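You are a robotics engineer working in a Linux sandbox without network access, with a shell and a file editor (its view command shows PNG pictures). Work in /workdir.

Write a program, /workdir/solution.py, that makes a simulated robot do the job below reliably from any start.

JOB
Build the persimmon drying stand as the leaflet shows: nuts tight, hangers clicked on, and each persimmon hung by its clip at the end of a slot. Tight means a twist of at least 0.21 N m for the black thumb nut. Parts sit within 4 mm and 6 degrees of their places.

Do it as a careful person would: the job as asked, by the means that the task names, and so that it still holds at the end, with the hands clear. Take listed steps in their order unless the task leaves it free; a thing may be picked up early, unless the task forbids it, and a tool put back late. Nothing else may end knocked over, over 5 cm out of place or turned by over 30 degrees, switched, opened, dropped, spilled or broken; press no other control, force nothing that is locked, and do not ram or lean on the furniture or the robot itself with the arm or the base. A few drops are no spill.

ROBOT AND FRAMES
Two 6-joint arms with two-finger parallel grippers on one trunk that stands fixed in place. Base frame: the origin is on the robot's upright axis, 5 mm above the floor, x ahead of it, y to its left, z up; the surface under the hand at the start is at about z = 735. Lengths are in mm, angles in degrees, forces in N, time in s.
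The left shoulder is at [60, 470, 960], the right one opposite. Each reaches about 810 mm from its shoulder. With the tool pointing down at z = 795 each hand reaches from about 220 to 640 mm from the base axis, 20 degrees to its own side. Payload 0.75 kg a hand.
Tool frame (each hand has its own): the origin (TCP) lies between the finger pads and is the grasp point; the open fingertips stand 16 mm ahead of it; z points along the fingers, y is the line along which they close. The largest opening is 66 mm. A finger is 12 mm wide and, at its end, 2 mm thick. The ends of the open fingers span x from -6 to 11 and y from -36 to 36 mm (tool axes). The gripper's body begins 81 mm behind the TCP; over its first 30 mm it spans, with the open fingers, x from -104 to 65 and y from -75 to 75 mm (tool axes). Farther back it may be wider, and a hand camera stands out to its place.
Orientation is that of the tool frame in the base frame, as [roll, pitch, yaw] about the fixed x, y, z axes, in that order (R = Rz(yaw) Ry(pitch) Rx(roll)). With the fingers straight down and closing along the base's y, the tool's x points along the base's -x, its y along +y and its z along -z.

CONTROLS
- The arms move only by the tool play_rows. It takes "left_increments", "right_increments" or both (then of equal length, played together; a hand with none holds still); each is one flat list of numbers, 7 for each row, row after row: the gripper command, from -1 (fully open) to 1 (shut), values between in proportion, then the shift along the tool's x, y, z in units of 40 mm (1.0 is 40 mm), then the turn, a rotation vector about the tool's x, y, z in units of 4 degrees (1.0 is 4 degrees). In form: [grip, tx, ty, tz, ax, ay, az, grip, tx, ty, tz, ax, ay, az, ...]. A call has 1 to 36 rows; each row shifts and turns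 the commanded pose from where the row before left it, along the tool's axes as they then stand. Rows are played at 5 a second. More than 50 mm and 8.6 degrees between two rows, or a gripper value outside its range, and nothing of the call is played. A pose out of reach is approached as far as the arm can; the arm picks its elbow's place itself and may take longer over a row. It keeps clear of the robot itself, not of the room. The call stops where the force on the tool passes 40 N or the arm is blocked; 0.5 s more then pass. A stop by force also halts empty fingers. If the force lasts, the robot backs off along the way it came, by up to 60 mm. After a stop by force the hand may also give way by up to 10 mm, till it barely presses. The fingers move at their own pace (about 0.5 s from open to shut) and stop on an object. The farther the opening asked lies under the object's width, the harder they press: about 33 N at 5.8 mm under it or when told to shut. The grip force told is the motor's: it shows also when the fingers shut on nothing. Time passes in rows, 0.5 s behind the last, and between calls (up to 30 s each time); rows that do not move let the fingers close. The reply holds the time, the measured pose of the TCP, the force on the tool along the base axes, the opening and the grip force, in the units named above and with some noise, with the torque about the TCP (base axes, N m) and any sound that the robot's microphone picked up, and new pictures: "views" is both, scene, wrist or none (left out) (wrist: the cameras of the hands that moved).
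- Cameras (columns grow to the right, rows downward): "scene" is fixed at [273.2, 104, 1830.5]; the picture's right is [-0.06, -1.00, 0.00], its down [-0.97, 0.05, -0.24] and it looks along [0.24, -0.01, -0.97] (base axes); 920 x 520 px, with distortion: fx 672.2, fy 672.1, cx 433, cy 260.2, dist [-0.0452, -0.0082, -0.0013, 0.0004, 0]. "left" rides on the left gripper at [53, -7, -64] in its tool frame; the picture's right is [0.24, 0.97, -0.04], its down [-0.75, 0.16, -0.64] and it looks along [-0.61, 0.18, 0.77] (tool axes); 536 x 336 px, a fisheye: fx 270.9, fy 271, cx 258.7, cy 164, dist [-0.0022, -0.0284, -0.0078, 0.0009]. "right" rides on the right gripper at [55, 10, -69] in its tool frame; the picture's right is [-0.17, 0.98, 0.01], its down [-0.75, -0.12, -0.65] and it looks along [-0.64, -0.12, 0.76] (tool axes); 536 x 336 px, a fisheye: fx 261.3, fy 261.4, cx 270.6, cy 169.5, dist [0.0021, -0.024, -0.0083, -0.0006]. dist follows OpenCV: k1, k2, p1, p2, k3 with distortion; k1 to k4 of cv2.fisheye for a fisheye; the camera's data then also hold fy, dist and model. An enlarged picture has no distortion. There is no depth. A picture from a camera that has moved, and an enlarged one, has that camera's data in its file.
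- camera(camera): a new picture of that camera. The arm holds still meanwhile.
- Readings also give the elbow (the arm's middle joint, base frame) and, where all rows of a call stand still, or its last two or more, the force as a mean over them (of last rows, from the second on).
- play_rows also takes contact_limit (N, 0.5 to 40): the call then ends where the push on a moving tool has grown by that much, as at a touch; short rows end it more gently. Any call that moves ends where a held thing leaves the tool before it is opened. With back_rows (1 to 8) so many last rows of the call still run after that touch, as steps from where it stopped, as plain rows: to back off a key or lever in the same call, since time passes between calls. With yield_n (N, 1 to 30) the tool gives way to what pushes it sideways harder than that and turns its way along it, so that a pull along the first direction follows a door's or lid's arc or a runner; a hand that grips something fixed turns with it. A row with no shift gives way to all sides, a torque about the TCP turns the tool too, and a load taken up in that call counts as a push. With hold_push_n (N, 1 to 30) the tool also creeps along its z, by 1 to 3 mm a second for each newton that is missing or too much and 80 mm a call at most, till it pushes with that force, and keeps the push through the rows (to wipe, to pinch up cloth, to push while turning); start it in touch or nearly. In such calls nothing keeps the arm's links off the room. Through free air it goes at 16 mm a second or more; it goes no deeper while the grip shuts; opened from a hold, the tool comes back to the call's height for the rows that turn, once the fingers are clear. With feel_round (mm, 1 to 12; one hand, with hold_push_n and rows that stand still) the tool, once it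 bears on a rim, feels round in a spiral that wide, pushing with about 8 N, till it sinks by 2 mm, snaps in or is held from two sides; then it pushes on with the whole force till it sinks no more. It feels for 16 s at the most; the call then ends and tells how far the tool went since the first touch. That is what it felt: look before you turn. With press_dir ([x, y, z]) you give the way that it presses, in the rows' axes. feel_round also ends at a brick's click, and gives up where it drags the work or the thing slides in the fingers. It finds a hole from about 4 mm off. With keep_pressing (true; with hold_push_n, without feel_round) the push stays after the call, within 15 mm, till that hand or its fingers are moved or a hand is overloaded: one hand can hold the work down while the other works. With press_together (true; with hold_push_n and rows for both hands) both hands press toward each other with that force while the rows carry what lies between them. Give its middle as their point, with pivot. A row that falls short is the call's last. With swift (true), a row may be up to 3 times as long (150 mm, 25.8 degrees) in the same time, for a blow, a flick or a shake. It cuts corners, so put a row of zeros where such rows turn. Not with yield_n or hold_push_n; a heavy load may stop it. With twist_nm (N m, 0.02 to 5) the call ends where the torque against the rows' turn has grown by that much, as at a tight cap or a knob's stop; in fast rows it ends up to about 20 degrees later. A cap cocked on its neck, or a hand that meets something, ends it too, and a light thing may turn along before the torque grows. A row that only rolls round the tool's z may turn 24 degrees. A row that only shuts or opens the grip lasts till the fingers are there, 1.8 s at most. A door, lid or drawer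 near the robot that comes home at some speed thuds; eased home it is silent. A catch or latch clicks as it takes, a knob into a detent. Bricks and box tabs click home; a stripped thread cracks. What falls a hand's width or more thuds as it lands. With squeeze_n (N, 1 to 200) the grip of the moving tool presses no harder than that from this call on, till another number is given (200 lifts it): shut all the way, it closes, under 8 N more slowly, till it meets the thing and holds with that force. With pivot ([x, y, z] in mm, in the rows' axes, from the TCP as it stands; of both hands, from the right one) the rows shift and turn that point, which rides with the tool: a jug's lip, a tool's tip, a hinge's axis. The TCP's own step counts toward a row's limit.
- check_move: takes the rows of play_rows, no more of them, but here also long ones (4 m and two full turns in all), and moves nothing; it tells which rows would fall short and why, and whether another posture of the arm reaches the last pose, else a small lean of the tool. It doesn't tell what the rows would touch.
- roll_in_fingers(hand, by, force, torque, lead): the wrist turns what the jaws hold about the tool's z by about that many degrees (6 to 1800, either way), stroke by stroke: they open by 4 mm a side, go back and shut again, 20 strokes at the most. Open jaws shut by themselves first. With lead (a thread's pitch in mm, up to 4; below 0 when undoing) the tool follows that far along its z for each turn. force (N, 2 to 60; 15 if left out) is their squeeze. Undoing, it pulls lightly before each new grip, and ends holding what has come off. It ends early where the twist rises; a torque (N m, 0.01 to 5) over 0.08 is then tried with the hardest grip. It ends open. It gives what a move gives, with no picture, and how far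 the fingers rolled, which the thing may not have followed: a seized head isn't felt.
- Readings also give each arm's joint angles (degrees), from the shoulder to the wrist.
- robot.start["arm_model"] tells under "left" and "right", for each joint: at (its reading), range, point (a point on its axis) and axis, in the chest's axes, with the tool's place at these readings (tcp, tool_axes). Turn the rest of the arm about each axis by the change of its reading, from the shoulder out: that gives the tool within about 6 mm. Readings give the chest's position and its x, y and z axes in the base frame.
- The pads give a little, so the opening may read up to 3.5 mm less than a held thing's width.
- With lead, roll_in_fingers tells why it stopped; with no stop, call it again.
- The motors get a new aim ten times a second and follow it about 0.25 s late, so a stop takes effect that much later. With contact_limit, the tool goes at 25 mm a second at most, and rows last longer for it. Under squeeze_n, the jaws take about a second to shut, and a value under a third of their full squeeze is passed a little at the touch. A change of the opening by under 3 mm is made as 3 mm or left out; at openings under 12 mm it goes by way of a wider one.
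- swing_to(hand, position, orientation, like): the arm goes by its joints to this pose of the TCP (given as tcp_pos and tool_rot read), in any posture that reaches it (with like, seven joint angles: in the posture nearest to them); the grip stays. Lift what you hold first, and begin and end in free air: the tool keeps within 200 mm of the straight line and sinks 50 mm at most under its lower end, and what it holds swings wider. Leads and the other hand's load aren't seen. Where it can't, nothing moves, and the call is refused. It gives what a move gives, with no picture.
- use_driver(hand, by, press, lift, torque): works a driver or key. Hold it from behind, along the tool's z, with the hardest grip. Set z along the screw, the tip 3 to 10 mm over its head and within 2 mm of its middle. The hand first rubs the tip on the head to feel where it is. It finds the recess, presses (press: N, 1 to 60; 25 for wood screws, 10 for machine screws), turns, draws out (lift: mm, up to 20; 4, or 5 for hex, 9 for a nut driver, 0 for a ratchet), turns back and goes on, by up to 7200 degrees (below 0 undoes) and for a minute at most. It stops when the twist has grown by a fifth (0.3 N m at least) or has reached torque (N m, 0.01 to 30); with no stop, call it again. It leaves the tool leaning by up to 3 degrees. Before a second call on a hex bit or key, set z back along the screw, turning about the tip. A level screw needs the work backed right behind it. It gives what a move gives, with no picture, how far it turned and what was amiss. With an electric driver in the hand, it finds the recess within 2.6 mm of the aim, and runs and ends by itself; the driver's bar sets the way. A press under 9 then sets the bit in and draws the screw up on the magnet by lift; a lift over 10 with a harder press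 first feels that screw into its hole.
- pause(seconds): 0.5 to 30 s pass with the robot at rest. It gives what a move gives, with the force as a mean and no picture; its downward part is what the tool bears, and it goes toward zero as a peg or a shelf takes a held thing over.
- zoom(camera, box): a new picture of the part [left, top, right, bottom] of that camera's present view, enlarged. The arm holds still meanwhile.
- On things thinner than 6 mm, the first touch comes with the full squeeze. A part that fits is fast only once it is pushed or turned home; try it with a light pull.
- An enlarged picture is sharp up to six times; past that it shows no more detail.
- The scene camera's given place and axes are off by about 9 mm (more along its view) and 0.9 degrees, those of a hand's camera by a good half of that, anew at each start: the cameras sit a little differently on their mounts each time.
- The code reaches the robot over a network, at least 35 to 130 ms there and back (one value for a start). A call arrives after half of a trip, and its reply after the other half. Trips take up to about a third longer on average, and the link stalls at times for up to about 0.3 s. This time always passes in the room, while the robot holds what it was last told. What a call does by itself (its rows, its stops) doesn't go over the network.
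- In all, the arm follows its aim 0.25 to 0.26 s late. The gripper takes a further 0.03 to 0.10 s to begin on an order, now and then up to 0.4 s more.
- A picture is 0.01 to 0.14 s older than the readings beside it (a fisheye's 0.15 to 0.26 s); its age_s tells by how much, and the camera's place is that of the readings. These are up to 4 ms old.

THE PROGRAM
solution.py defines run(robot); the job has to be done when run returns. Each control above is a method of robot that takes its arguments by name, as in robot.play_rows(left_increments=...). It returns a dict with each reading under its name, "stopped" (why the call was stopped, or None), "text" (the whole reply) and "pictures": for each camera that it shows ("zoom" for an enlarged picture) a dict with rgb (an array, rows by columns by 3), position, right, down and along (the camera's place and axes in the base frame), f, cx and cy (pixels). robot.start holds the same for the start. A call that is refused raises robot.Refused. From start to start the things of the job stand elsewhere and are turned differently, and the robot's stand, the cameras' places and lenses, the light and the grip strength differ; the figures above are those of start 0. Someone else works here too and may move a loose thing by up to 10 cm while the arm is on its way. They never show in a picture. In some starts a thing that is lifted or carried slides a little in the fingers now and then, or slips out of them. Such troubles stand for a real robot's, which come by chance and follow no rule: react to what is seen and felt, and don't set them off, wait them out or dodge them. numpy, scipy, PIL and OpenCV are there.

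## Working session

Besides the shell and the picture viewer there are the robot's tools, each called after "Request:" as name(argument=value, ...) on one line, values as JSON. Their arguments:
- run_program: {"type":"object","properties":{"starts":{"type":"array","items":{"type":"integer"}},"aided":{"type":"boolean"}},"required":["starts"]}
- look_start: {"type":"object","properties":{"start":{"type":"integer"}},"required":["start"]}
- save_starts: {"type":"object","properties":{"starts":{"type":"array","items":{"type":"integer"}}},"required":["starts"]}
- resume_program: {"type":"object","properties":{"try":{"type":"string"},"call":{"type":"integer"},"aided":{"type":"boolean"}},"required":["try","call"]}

Start 0 reads:
clock: 0.0
left_tcp_pos: [318.5, 156.5, 1034.7]
left_tool_rot: [179.4, -0.4, 179.9]
left_force: [1.5, 0.0, 0.4]
left_wrist_torque: [0.0, -0.03, 0.02]
left_opening: 65.9
left_grip_force: 0.0
left_joint angles: [50.5, 9.6, 0.0, 82.5, 0.0, 88.6, 50.4]
left_elbow: [128.9, 386.1, 1245.9]
right_tcp_pos: [284.1, -58.7, 1034.2]
right_tool_rot: [-179.4, -0.4, -179.9]
right_force: [0.0, 1.0, -0.5]
right_wrist_torque: [0.04, -0.02, 0.0]
right_opening: 65.9
right_grip_force: 0.0
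right_joint angles: [61.4, 22.9, 0.0, 63.1, 0.1, 94.7, 61.2]
right_elbow: [141.9, -319.0, 1213.1]
chest position: [-0.0, 0.1, 960.0]
chest axes: [[1.0, 0.0, 0.0], [0.0, 1.0, 0.0], [0.0, 0.0, 1.0]]
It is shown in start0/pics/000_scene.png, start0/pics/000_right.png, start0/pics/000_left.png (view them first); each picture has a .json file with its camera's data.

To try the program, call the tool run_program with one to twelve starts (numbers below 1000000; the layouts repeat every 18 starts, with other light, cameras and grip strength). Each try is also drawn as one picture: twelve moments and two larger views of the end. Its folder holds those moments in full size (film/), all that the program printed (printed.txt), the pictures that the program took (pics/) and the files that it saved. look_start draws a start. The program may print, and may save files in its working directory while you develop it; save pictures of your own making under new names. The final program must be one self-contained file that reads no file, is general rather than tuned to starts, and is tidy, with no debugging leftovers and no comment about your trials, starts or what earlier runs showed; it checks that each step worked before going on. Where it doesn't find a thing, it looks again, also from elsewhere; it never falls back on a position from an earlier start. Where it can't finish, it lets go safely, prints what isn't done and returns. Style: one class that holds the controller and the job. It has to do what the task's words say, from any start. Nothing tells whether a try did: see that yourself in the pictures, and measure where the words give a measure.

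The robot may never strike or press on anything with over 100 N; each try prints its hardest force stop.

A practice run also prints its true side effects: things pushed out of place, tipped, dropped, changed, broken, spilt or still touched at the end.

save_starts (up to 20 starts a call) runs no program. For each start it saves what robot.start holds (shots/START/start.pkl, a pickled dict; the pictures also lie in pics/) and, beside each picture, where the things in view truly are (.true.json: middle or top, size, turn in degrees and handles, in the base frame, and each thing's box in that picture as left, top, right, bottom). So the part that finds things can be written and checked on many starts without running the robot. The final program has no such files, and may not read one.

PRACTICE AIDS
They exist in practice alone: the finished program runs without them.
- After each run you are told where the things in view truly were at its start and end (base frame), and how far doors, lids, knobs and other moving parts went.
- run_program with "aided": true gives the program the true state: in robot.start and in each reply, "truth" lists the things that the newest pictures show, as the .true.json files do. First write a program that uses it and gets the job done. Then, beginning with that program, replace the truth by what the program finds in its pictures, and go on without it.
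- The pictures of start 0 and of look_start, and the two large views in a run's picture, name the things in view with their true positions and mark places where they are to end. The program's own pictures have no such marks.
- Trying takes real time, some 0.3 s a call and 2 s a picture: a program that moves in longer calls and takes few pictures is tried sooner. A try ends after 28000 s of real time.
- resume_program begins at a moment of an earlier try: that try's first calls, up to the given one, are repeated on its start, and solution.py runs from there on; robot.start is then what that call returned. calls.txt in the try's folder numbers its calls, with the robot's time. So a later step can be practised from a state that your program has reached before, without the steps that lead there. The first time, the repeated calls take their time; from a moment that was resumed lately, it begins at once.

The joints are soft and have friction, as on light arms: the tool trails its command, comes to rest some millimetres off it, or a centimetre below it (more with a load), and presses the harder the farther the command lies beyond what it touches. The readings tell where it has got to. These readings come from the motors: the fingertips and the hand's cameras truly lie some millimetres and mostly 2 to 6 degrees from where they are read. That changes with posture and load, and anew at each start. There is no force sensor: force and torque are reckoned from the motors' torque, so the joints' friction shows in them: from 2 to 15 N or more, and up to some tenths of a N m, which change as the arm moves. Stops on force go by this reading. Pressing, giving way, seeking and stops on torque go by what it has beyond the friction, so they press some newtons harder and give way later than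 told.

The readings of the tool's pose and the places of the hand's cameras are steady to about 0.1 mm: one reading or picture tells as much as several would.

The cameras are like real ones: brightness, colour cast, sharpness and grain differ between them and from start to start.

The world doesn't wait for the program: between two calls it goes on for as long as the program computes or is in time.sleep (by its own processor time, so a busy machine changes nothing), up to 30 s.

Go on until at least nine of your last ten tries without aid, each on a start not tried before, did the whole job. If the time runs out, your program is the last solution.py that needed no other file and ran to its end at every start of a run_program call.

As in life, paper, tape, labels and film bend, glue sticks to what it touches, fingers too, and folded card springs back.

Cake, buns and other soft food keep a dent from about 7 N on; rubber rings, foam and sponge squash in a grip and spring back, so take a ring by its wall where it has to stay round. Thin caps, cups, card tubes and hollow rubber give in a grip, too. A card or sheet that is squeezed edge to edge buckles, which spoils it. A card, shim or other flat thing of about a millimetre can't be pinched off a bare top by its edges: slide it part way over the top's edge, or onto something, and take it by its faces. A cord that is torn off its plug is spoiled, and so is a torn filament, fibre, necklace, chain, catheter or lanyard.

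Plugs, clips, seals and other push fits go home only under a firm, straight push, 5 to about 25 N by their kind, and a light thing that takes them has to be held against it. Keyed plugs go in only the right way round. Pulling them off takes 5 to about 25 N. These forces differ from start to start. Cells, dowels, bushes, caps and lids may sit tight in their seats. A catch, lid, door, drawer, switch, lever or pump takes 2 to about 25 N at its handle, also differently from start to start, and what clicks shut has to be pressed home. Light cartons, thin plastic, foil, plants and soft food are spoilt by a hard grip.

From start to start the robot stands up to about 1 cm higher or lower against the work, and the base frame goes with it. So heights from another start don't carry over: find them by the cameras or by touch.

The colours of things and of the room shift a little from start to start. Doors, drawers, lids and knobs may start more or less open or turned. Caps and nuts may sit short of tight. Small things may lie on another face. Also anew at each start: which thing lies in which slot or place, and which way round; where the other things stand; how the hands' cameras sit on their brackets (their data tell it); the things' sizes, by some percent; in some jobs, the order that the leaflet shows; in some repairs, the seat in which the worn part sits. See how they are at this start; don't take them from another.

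```bash
cd /workdir && ls -laR . | head -50 && cat start0/pics/*.json && nproc && free -g && python3 -c "import sys, cv2, scipy, numpy; print(sys.version, cv2.__version__, scipy.__version__, numpy.__version__)"; pip list 2>/dev/null
```

```text
.:
total 16
drwxr-xr-x  4 agent agent 4096 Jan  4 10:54 .
drwxr-xr-x 22 root  root  4096 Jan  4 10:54 ..
drwxr-xr-x  2 agent agent 4096 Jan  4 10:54 pics
drwxr-xr-x  3 agent agent 4096 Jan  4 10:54 start0

./pics:
total 8
drwxr-xr-x 2 agent agent 4096 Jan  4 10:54 .
drwxr-xr-x 4 agent agent 4096 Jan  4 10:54 ..

./start0:
total 12
drwxr-xr-x 3 agent agent 4096 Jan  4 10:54 .
drwxr-xr-x 4 agent agent 4096 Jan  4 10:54 ..
drwxr-xr-x 2 agent agent 4096 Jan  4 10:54 pics

./start0/pics:
total 1200
drwxr-xr-x 2 agent agent   4096 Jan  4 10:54 .
drwxr-xr-x 3 agent agent   4096 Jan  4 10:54 ..
-rw-r--r-- 1 agent agent    274 Jan  1  1970 000_left.json
-rw-r--r-- 1 agent agent 279306 Jan  1  1970 000_left.png
-rw-r--r-- 1 agent agent    275 Jan  1  1970 000_right.json
-rw-r--r-- 1 agent agent 283483 Jan  1  1970 000_right.png
-rw-r--r-- 1 agent agent    275 Jan  1  1970 000_scene.json
-rw-r--r-- 1 agent agent 635709 Jan  1  1970 000_scene.png
{"position": [265.4, 147.7, 1098.4], "right": [-0.2363, 0.9702, 0.0544], "down": [0.7591, 0.1493, 0.6336], "along": [0.6066, 0.1909, -0.7717], "f": 270.9, "cx": 258.7, "cy": 164.0, "fy": 271.0, "dist": [-0.0022, -0.0284, -0.0078, 0.0009], "model": "fisheye", "age_s": 0.209}{"position": [229.9, -48.4, 1102.5], "right": [0.1729, 0.9847, -0.0255], "down": [0.7528, -0.1154, 0.6482], "along": [0.6352, -0.1313, -0.7611], "f": 261.3, "cx": 270.6, "cy": 169.5, "fy": 261.4, "dist": [0.0021, -0.024, -0.0083, -0.0006], "model": "fisheye", "age_s": 0.194}{"position": [273.2, 104.0, 1830.5], "right": [-0.055, -0.9985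, 0.0], "down": [-0.9701, 0.0535, -0.2367], "along": [0.2364, -0.013, -0.9716], "f": 672.2, "cx": 433.0, "cy": 260.2, "fy": 672.1, "dist": [-0.0452, -0.0082, -0.0013, 0.0004, 0], "model": "radial", "age_s": 0.065}2
               total        used        free      shared  buff/cache   available
Mem:               3           0           3           0           0           3
Swap:              0           0           0
3.13.15 (main, Aug  5 2026, 12:25:43) [GCC 15.3.0] 4.12.0 1.16.1 2.3.5
```

View /workdir/start0/pics/000_scene.png

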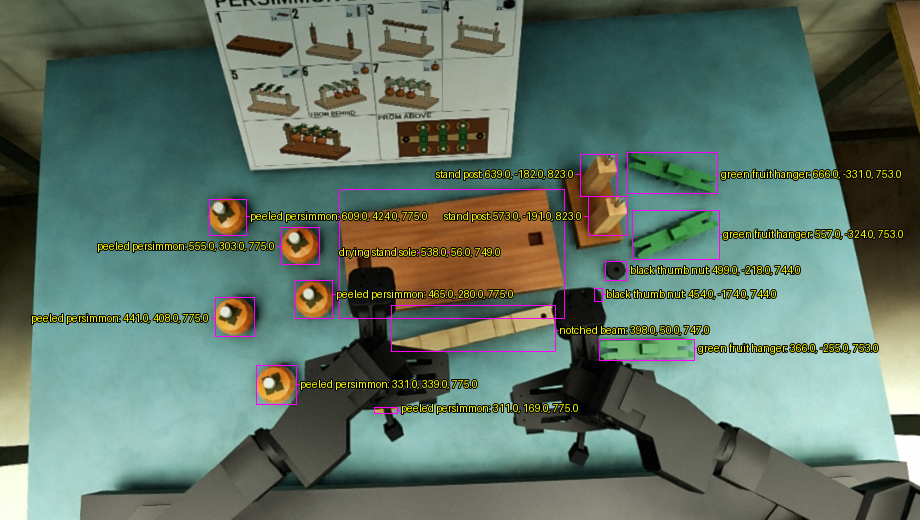

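View /workdir/start0/pics/000_right.png

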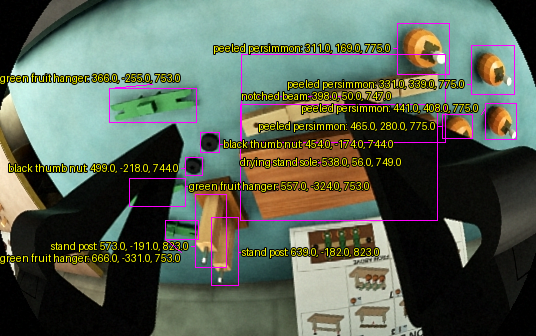

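View /workdir/start0/pics/000_left.png

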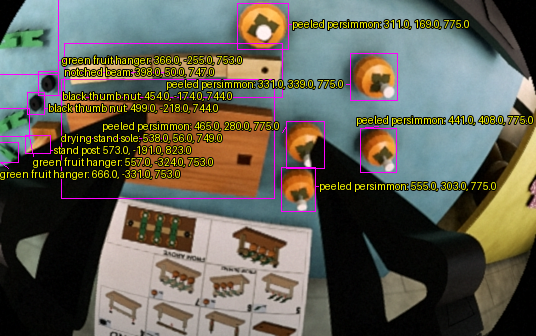

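Request:
save_starts(starts=[0,1,2,3,4,5,6,7,8,9,10,11,12,13,14,15,16,17])

```text
shots/0: start.pkl, pics/000_scene.true.json, pics/000_right.true.json, pics/000_left.true.json
shots/1: start.pkl, pics/000_scene.true.json, pics/000_right.true.json, pics/000_left.true.json
shots/2: start.pkl, pics/000_scene.true.json, pics/000_right.true.json, pics/000_left.true.json
shots/3: start.pkl, pics/000_scene.true.json, pics/000_right.true.json, pics/000_left.true.json
shots/4: start.pkl, pics/000_scene.true.json, pics/000_right.true.json, pics/000_left.true.json
shots/5: start.pkl, pics/000_scene.true.json, pics/000_right.true.json, pics/000_left.true.json
shots/6: start.pkl, pics/000_scene.true.json, pics/000_right.true.json, pics/000_left.true.json
shots/7: start.pkl, pics/000_scene.true.json, pics/000_right.true.json, pics/000_left.true.json
shots/8: start.pkl, pics/000_scene.true.json, pics/000_right.true.json, pics/000_left.true.json
shots/9: start.pkl, pics/000_scene.true.json, pics/000_right.true.json, pics/000_left.true.json
shots/10: start.pkl, pics/000_scene.true.json, pics/000_right.true.json, pics/000_left.true.json
shots/11: start.pkl, pics/000_scene.true.json, pics/000_right.true.json, pics/000_left.true.json
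shots/12: start.pkl, pics/000_scene.true.json, pics/000_right.true.json, pics/000_left.true.json
shots/13: start.pkl, pics/000_scene.true.json, pics/000_right.true.json, pics/000_left.true.json
shots/14: start.pkl, pics/000_scene.true.json, pics/000_right.true.json, pics/000_left.true.json
shots/15: start.pkl, pics/000_scene.true.json, pics/000_right.true.json, pics/000_left.true.json
shots/16: start.pkl, pics/000_scene.true.json, pics/000_right.true.json, pics/000_left.true.json
shots/17: start.pkl, pics/000_scene.true.json, pics/000_right.true.json, pics/000_left.true.json
```

```bash
cd /workdir && ls shots/0 shots/0/pics; cat shots/0/pics/000_scene.true.json; echo; python3 -c "
import pickle, numpy as np
d=pickle.load(open('shots/0/start.pkl','rb'))
for k,v in d.items():
    if k=='pictures':
        for kk,vv in v.items():
            print(kk,{a:(b if a!='rgb' else b.shape) for a,b in vv.items()})
    else: print(k,':',v)
"
```

```text
shots/0:
pics
start.pkl

shots/0/pics:
000_left.json
000_left.png
000_left.true.json
000_right.json
000_right.png
000_right.true.json
000_scene.json
000_scene.png
000_scene.true.json
{"time_s": 0.0, "things": [{"name": "drying stand sole", "centre": [538.0, 56.0, 749.0], "size": [348.0, 169.0, 27.0], "yaw": -84.0, "tilt": 0, "foot_top_z": [735.0, 763.0], "box": [339, 189, 564, 318]}, {"name": "notched beam", "centre": [398.0, 50.0, 747.0], "size": [327.0, 29.0, 23.0], "yaw": -79.0, "tilt": 0, "foot_top_z": [735.0, 759.0], "box": [391, 305, 555, 351]}, {"name": "stand post", "centre": [573.0, -191.0, 823.0], "size": [27.0, 27.0, 165.0], "yaw": 97.0, "tilt": 0, "foot_top_z": [741.0, 906.0], "box": [588, 196, 627, 235]}, {"name": "stand post", "centre": [639.0, -182.0, 823.0], "size": [27.0, 27.0, 165.0], "yaw": -85.0, "tilt": 0, "foot_top_z":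 [741.0, 906.0], "box": [580, 154, 617, 196]}, {"name": "peeled persimmon", "centre": [311.0, 169.0, 775.0], "size": [60.0, 60.0, 80.0], "yaw": -62.0, "tilt": 0, "foot_top_z": [735.0, 815.0], "box": [374, 407, 397, 413]}, {"name": "peeled persimmon", "centre": [465.0, 280.0, 775.0], "size": [60.0, 60.0, 80.0], "yaw": -94.0, "tilt": 0, "foot_top_z": [735.0, 815.0], "box": [295, 280, 332, 318]}, {"name": "peeled persimmon", "centre": [555.0, 303.0, 775.0], "size": [60.0, 60.0, 80.0], "yaw": -99.0, "tilt": 0, "foot_top_z": [735.0, 815.0], "box": [281, 227, 319, 264]}, {"name": "peeled persimmon", "centre": [331.0, 339.0, 775.0], "size": [60.0, 60.0, 80.0], "yaw": -117.0, "tilt": 0, "foot_top_z": [735.0, 815.0], "box": [256, 365, 296, 404]}, {"name": "peeled persimmon", "centre": [441.0, 408.0, 775.0], "size": [60.0, 60.0, 80.0], "yaw": -70.0, "tilt": 0, "foot_top_z": [735.0, 815.0], "box": [215, 297, 254, 336]}, {"name": "peeled persimmon", "centre": [609.0, 424.0, 775.0], "size": [60.0, 60.0, 80.0], "yaw": -100.0, "tilt": 0, "foot_top_z": [735.0, 815.0], "box": [209, 199, 246, 235]}, {"name": "black thumb nut", "centre": [454.0, -174.0, 744.0], "size": [32.0, 32.0, 17.0], "yaw": -118.0, "tilt": 0, "foot_top_z": [735.0, 752.0], "box": [594, 288, 602, 301]}, {"name": "black thumb nut", "centre": [499.0, -218.0, 744.0], "size": [32.0, 32.0, 17.0], "yaw": -41.0, "tilt": 0, "foot_top_z": [735.0, 752.0], "box": [605, 261, 626, 280]}, {"name": "green fruit hanger", "centre": [366.0, -255.0, 753.0], "size": [29.0, 152.0, 35.0], "yaw": 0.0, "tilt": 0, "foot_top_z": [735.0, 770.0], "box": [599, 339, 694, 360]}, {"name": "green fruit hanger", "centre": [557.0, -324.0, 753.0], "size": [29.0, 152.0, 35.0], "yaw": 21.0, "tilt": 0, "foot_top_z": [735.0, 770.0], "box": [632, 210, 719, 259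]}, {"name": "green fruit hanger", "centre": [666.0, -331.0, 753.0], "size": [29.0, 152.0, 35.0], "yaw": -20.0, "tilt": 0, "foot_top_z": [735.0, 770.0], "box": [627, 152, 717, 193]}]}
stopped : None
text : clock: 0.0
left_tcp_pos: [318.5, 156.5, 1034.7]
left_tool_rot: [179.4, -0.4, 179.9]
left_force: [1.5, 0.0, 0.4]
left_wrist_torque: [0.0, -0.03, 0.02]
left_opening: 65.9
left_grip_force: 0.0
left_joint angles: [50.5, 9.6, 0.0, 82.5, 0.0, 88.6, 50.4]
left_elbow: [128.9, 386.1, 1245.9]
right_tcp_pos: [284.1, -58.7, 1034.2]
right_tool_rot: [-179.4, -0.4, -179.9]
right_force: [0.0, 1.0, -0.5]
right_wrist_torque: [0.04, -0.02, 0.0]
right_opening: 65.9
right_grip_force: 0.0
right_joint angles: [61.4, 22.9, 0.0, 63.1, 0.1, 94.7, 61.2]
right_elbow: [141.9, -319.0, 1213.1]
chest position: [-0.0, 0.1, 960.0]
chest axes: [[1.0, 0.0, 0.0], [0.0, 1.0, 0.0], [0.0, 0.0, 1.0]]
clock : 0.0
left_tcp_pos : [318.5, 156.5, 1034.7]
left_tool_rot : [179.4, -0.4, 179.9]
left_force : [1.5, 0.0, 0.4]
left_wrist_torque : [0.0, -0.03, 0.02]
left_opening : 65.9
left_grip_force : 0.0
left_joint angles : [50.5, 9.6, 0.0, 82.5, 0.0, 88.6, 50.4]
left_elbow : [128.9, 386.1, 1245.9]
right_tcp_pos : [284.1, -58.7, 1034.2]
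right_tool_rot : [-179.4, -0.4, -179.9]
right_force : [0.0, 1.0, -0.5]
right_wrist_torque : [0.04, -0.02, 0.0]
right_opening : 65.9
right_grip_force : 0.0
right_joint angles : [61.4, 22.9, 0.0, 63.1, 0.1, 94.7, 61.2]
right_elbow : [141.9, -319.0, 1213.1]
chest position : [-0.0, 0.1, 960.0]
chest axes : [[1.0, 0.0, 0.0], [0.0, 1.0, 0.0], [0.0, 0.0, 1.0]]
scene {'position': array([ 273.2,  104. , 1830.5]), 'right': array([-0.055 , -0.9985,  0.    ]), 'down': array([-0.9701,  0.0535, -0.2367]), 'along': array([ 0.2364, -0.013 , -0.9716]), 'f': 672.2, 'cx': 433.0, 'cy': 260.2, 'fy': 672.1, 'dist': array([-0.0452, -0.0082, -0.0013,  0.0004,  0.    ]), 'model': 'radial', 'age_s': 0.065, 'rgb': (520, 920, 3)}
right {'position': array([ 229.9,  -48.4, 1102.5]), 'right': array([ 0.1729,  0.9847, -0.0255]), 'down': array([ 0.7528, -0.1154,  0.6482]), 'along': array([ 0.6352, -0.1313, -0.7611]), 'f': 261.3, 'cx': 270.6, 'cy': 169.5, 'fy': 261.4, 'dist': array([ 0.0021, -0.024 , -0.0083, -0.0006]), 'model': 'fisheye', 'age_s': 0.194, 'rgb': (336, 536, 3)}
left {'position': array([ 265.4,  147.7, 1098.4]), 'right': array([-0.2363,  0.9702,  0.0544]), 'down': array([0.7591, 0.1493, 0.6336]), 'along': array([ 0.6066,  0.1909, -0.7717]), 'f': 270.9, 'cx': 258.7, 'cy': 164.0, 'fy': 271.0, 'dist': array([-0.0022, -0.0284, -0.0078,  0.0009]), 'model': 'fisheye', 'age_s': 0.209, 'rgb': (336, 536, 3)}
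arm_model : {'left': {'at': [50.54, 9.64, 0.0, 82.52, -0.05, 88.58, 50.43], 'range': [[-175.0, 175.0], [-104.0, 70.0], [0.0, 0.0], [2.0, 178.0], [-175.0, 175.0], [-105.0, 126.0], [-175.0, 175.0]], 'point': [[60.0, 470.0, -48.0], [60.0, 470.0, 0.0], [60.0, 470.0, 0.0], [129.3, 385.9, 285.8], [256.3, 231.6, 278.2], [319.8, 154.4, 274.4], [319.0, 155.5, 169.7]], 'axis': [[0.0, 0.0, -1.0], [0.772, 0.6356, 0.0], [0.0, 0.0, 0.0], [0.772, 0.6356, 0.0], [-0.6351, 0.7715, 0.0378], [0.7721, 0.6356, 0.0008], [0.0076, -0.0106, 0.9999]], 'slides': [False, False, False, False, False, False, False], 'tcp': [318.3, 156.5, 74.7], 'tool_axes': [[-1.0, 0.0011, 0.0069], [0.0012, 0.9999, 0.0106], [-0.0069, 0.0106, -0.9999]]}, 'right': {'at': [61.39, 22.93, 0.0, 63.06, 0.06, 94.72, 61.24], 'range': [[-175.0, 175.0], [-104.0, 70.0], [0.0, 0.0], [2.0, 178.0], [-175.0, 175.0], [-105.0, 126.0], [-175.0, 175.0]], 'point': [[60.0, -470.0, -48.1], [60.0, -470.0, 0.0], [60.0, -470.0, 0.0], [142.2, -319.2, 253.1], [237.8, -144.1, 267.1], [285.5, -56.5, 274.1], [284.8, -57.6, 169.3]], 'axis': [[0.0, 0.0, 1.0], [-0.8779, 0.4788, 0.0], [0.0, 0.0, 0.0], [-0.8779, 0.4788, 0.0], [0.4776, 0.8758, 0.0699], [-0.878, 0.4787, 0.0011], [-0.007, -0.0104, -0.9999]], 'slides': [False, False, False, False, False, False, False], 'tcp': [284.2, -58.6, 74.3], 'tool_axes': [[-1.0, -0.002, 0.0062], [-0.002, 0.9999, -0.0104], [-0.0062, -0.0104, -0.9999]]}}
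```

```bash
cd /workdir && mkdir -p tools tmp && python3 -c "
import json,glob
for s in range(18):
    th={}
    for c in ['scene','left','right']:
        for t in json.load(open(f'shots/{s}/pics/000_{c}.true.json'))['things']:
            th[(t['name'],tuple(t['centre']))]=t
    print('start',s)
    for k,t in sorted(th.items()):
        print('   ',t['name'][:18].ljust(18),t['centre'],t['size'],t['yaw'],t['tilt'],t['foot_top_z'], {a:b for a,b in t.items() if a not in ('name','centre','size','yaw','tilt','foot_top_z','box')} or '')
" > tmp/truth.txt; head -68 tmp/truth.txt; python3 -c "
from PIL import Image
import pickle
for g in range(3):
    im=Image.new('RGB',(1840,1560))
    for i in range(6):
        d=pickle.load(open(f'shots/{g*6+i}/start.pkl','rb'))
        im.paste(Image.fromarray(d['pictures']['scene']['rgb']),((i%2)*920,(i//2)*520))
    im.save(f'tmp/m{g}.jpg',quality=90)
"
```

```text
start 0
    black thumb nut    [454.0, -174.0, 744.0] [32.0, 32.0, 17.0] -118.0 0 [735.0, 752.0] 
    black thumb nut    [499.0, -218.0, 744.0] [32.0, 32.0, 17.0] -41.0 0 [735.0, 752.0] 
    drying stand sole  [538.0, 56.0, 749.0] [348.0, 169.0, 27.0] -84.0 0 [735.0, 763.0] 
    green fruit hanger [366.0, -255.0, 753.0] [29.0, 152.0, 35.0] 0.0 0 [735.0, 770.0] 
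    green fruit hanger [557.0, -324.0, 753.0] [29.0, 152.0, 35.0] 21.0 0 [735.0, 770.0] 
    green fruit hanger [666.0, -331.0, 753.0] [29.0, 152.0, 35.0] -20.0 0 [735.0, 770.0] 
    notched beam       [398.0, 50.0, 747.0] [327.0, 29.0, 23.0] -79.0 0 [735.0, 759.0] 
    peeled persimmon   [311.0, 169.0, 775.0] [60.0, 60.0, 80.0] -62.0 0 [735.0, 815.0] 
    peeled persimmon   [331.0, 339.0, 775.0] [60.0, 60.0, 80.0] -117.0 0 [735.0, 815.0] 
    peeled persimmon   [441.0, 408.0, 775.0] [60.0, 60.0, 80.0] -70.0 0 [735.0, 815.0] 
    peeled persimmon   [465.0, 280.0, 775.0] [60.0, 60.0, 80.0] -94.0 0 [735.0, 815.0] 
    peeled persimmon   [555.0, 303.0, 775.0] [60.0, 60.0, 80.0] -99.0 0 [735.0, 815.0] 
    peeled persimmon   [609.0, 424.0, 775.0] [60.0, 60.0, 80.0] -100.0 0 [735.0, 815.0] 
    stand post         [573.0, -191.0, 823.0] [27.0, 27.0, 165.0] 97.0 0 [741.0, 906.0] 
    stand post         [639.0, -182.0, 823.0] [27.0, 27.0, 165.0] -85.0 0 [741.0, 906.0] 
start 1
    black thumb nut    [326.0, -169.0, 747.0] [31.0, 31.0, 17.0] -64.0 0 [739.0, 755.0] 
    black thumb nut    [343.0, -75.0, 747.0] [31.0, 31.0, 17.0] -73.0 0 [739.0, 755.0] 
    drying stand sole  [597.0, 47.0, 752.0] [341.0, 165.0, 27.0] -93.0 0 [739.0, 765.0] 
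    green fruit hanger [378.0, -294.0, 756.0] [29.0, 149.0, 34.0] 5.0 0 [739.0, 773.0] 
    green fruit hanger [493.0, -296.0, 756.0] [29.0, 149.0, 34.0] 6.0 0 [739.0, 773.0] 
    green fruit hanger [698.0, -363.0, 756.0] [29.0, 149.0, 34.0] 16.0 0 [739.0, 773.0] 
    notched beam       [392.0, 54.0, 750.0] [320.0, 29.0, 23.0] -84.0 0 [739.0, 761.0] 
    peeled persimmon   [371.0, 282.0, 778.0] [59.0, 59.0, 78.0] -107.0 0 [739.0, 817.0] 
    peeled persimmon   [408.0, 408.0, 778.0] [59.0, 59.0, 78.0] -122.0 0 [739.0, 817.0] 
    peeled persimmon   [495.0, 400.0, 778.0] [59.0, 59.0, 78.0] -104.0 0 [739.0, 817.0] 
    peeled persimmon   [532.0, 279.0, 778.0] [59.0, 59.0, 78.0] -73.0 0 [739.0, 817.0] 
    peeled persimmon   [606.0, 302.0, 778.0] [59.0, 59.0, 78.0] -103.0 0 [739.0, 817.0] 
    peeled persimmon   [659.0, 390.0, 778.0] [59.0, 59.0, 78.0] -113.0 0 [739.0, 817.0] 
    post block         [593.0, -197.0, 752.0] [72.0, 124.0, 27.0] -95.0 0 [739.0, 765.0] 
    stand post         [560.0, -195.0, 825.0] [27.0, 27.0, 162.0] 85.0 0 [744.0, 906.0] 
    stand post         [626.0, -200.0, 825.0] [27.0, 27.0, 162.0] 171.0 0 [744.0, 906.0] 
start 2
    black thumb nut    [524.0, -205.0, 741.0] [29.0, 29.0, 16.0] -96.0 0 [733.0, 749.0] 
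    black thumb nut    [543.0, -132.0, 741.0] [29.0, 29.0, 16.0] -92.0 0 [733.0, 749.0] 
    drying stand sole  [594.0, 92.0, 746.0] [323.0, 157.0, 25.0] -101.0 0 [733.0, 759.0] 
    green fruit hanger [480.0, -374.0, 749.0] [27.0, 141.0, 32.0] 9.0 0 [733.0, 765.0] 
    green fruit hanger [572.0, -333.0, 749.0] [27.0, 141.0, 32.0] 11.0 0 [733.0, 765.0] 
    green fruit hanger [678.0, -328.0, 749.0] [27.0, 141.0, 32.0] -23.0 0 [733.0, 765.0] 
    notched beam       [395.0, 34.0, 744.0] [304.0, 27.0, 22.0] -84.0 0 [733.0, 755.0] 
    peeled persimmon   [274.0, 381.0, 770.0] [56.0, 56.0, 74.0] -64.0 0 [733.0, 808.0] 
    peeled persimmon   [412.0, 307.0, 770.0] [56.0, 56.0, 74.0] -105.0 0 [733.0, 808.0] 
    peeled persimmon   [433.0, 407.0, 770.0] [56.0, 56.0, 74.0] -104.0 0 [733.0, 808.0] 
    peeled persimmon   [486.0, 338.0, 770.0] [56.0, 56.0, 74.0] -83.0 0 [733.0, 808.0] 
    peeled persimmon   [492.0, 446.0, 770.0] [56.0, 56.0, 74.0] -89.0 0 [733.0, 808.0] 
    peeled persimmon   [636.0, 320.0, 770.0] [56.0, 56.0, 74.0] -98.0 0 [733.0, 808.0] 
    stand post         [625.0, -180.0, 815.0] [25.0, 25.0, 154.0] 98.0 0 [738.0, 892.0] 
    stand post         [687.0, -170.0, 815.0] [25.0, 25.0, 154.0] 98.0 0 [738.0, 892.0] 
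start 3
    black thumb nut    [299.0, -298.0, 749.0] [29.0, 29.0, 15.0] -129.0 0 [741.0, 757.0] 
    black thumb nut    [426.0, -266.0, 749.0] [29.0, 29.0, 15.0] -99.0 0 [741.0, 757.0] 
    drying stand sole  [596.0, -65.0, 754.0] [318.0, 154.0, 25.0] -108.0 0 [741.0, 766.0] 
    green fruit hanger [370.0, -451.0, 757.0] [27.0, 139.0, 32.0] 24.0 0 [741.0, 773.0] 
    green fruit hanger [455.0, -444.0, 757.0] [27.0, 139.0, 32.0] 6.0 0 [741.0, 773.0] 
    green fruit hanger [572.0, -494.0, 757.0] [27.0, 139.0, 32.0] 37.0 0 [741.0, 773.0] 
    notched beam       [375.0, -30.0, 752.0] [298.0, 27.0, 21.0] -121.0 0 [741.0, 762.0] 
    peeled persimmon   [373.0, 181.0, 778.0] [55.0, 55.0, 73.0] -103.0 0 [741.0, 814.0] 
    peeled persimmon   [482.0, 175.0, 778.0] [55.0, 55.0, 73.0] -71.0 0 [741.0, 814.0] 
    peeled persimmon   [496.0, 302.0, 778.0] [55.0, 55.0, 73.0] -142.0 0 [741.0, 814.0] 
    peeled persimmon   [576.0, 272.0, 778.0] [55.0, 55.0, 73.0] -69.0 0 [741.0, 814.0] 
    peeled persimmon   [671.0, 149.0, 778.0] [55.0, 55.0, 73.0] -94.0 0 [741.0, 814.0] 
    peeled persimmon   [702.0, 250.0, 778.0] [55.0, 55.0, 73.0] -95.0 0 [741.0, 814.0] 
    post block         [524.0, -328.0, 754.0] [67.0, 116.0, 25.0] -105.0 0 [741.0, 766.0] 
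    stand post         [494.0, -320.0, 822.0] [25.0, 25.0, 151.0] 75.0 0 [746.0, 897.0] 
    stand post         [553.0, -336.0, 822.0] [25.0, 25.0, 151.0] 161.0 0 [746.0, 897.0] 
start 4
    black thumb nut    [434.0, -338.0, 748.0] [29.0, 29.0, 15.0] -51.0 0 [740.0, 756.0] 
```

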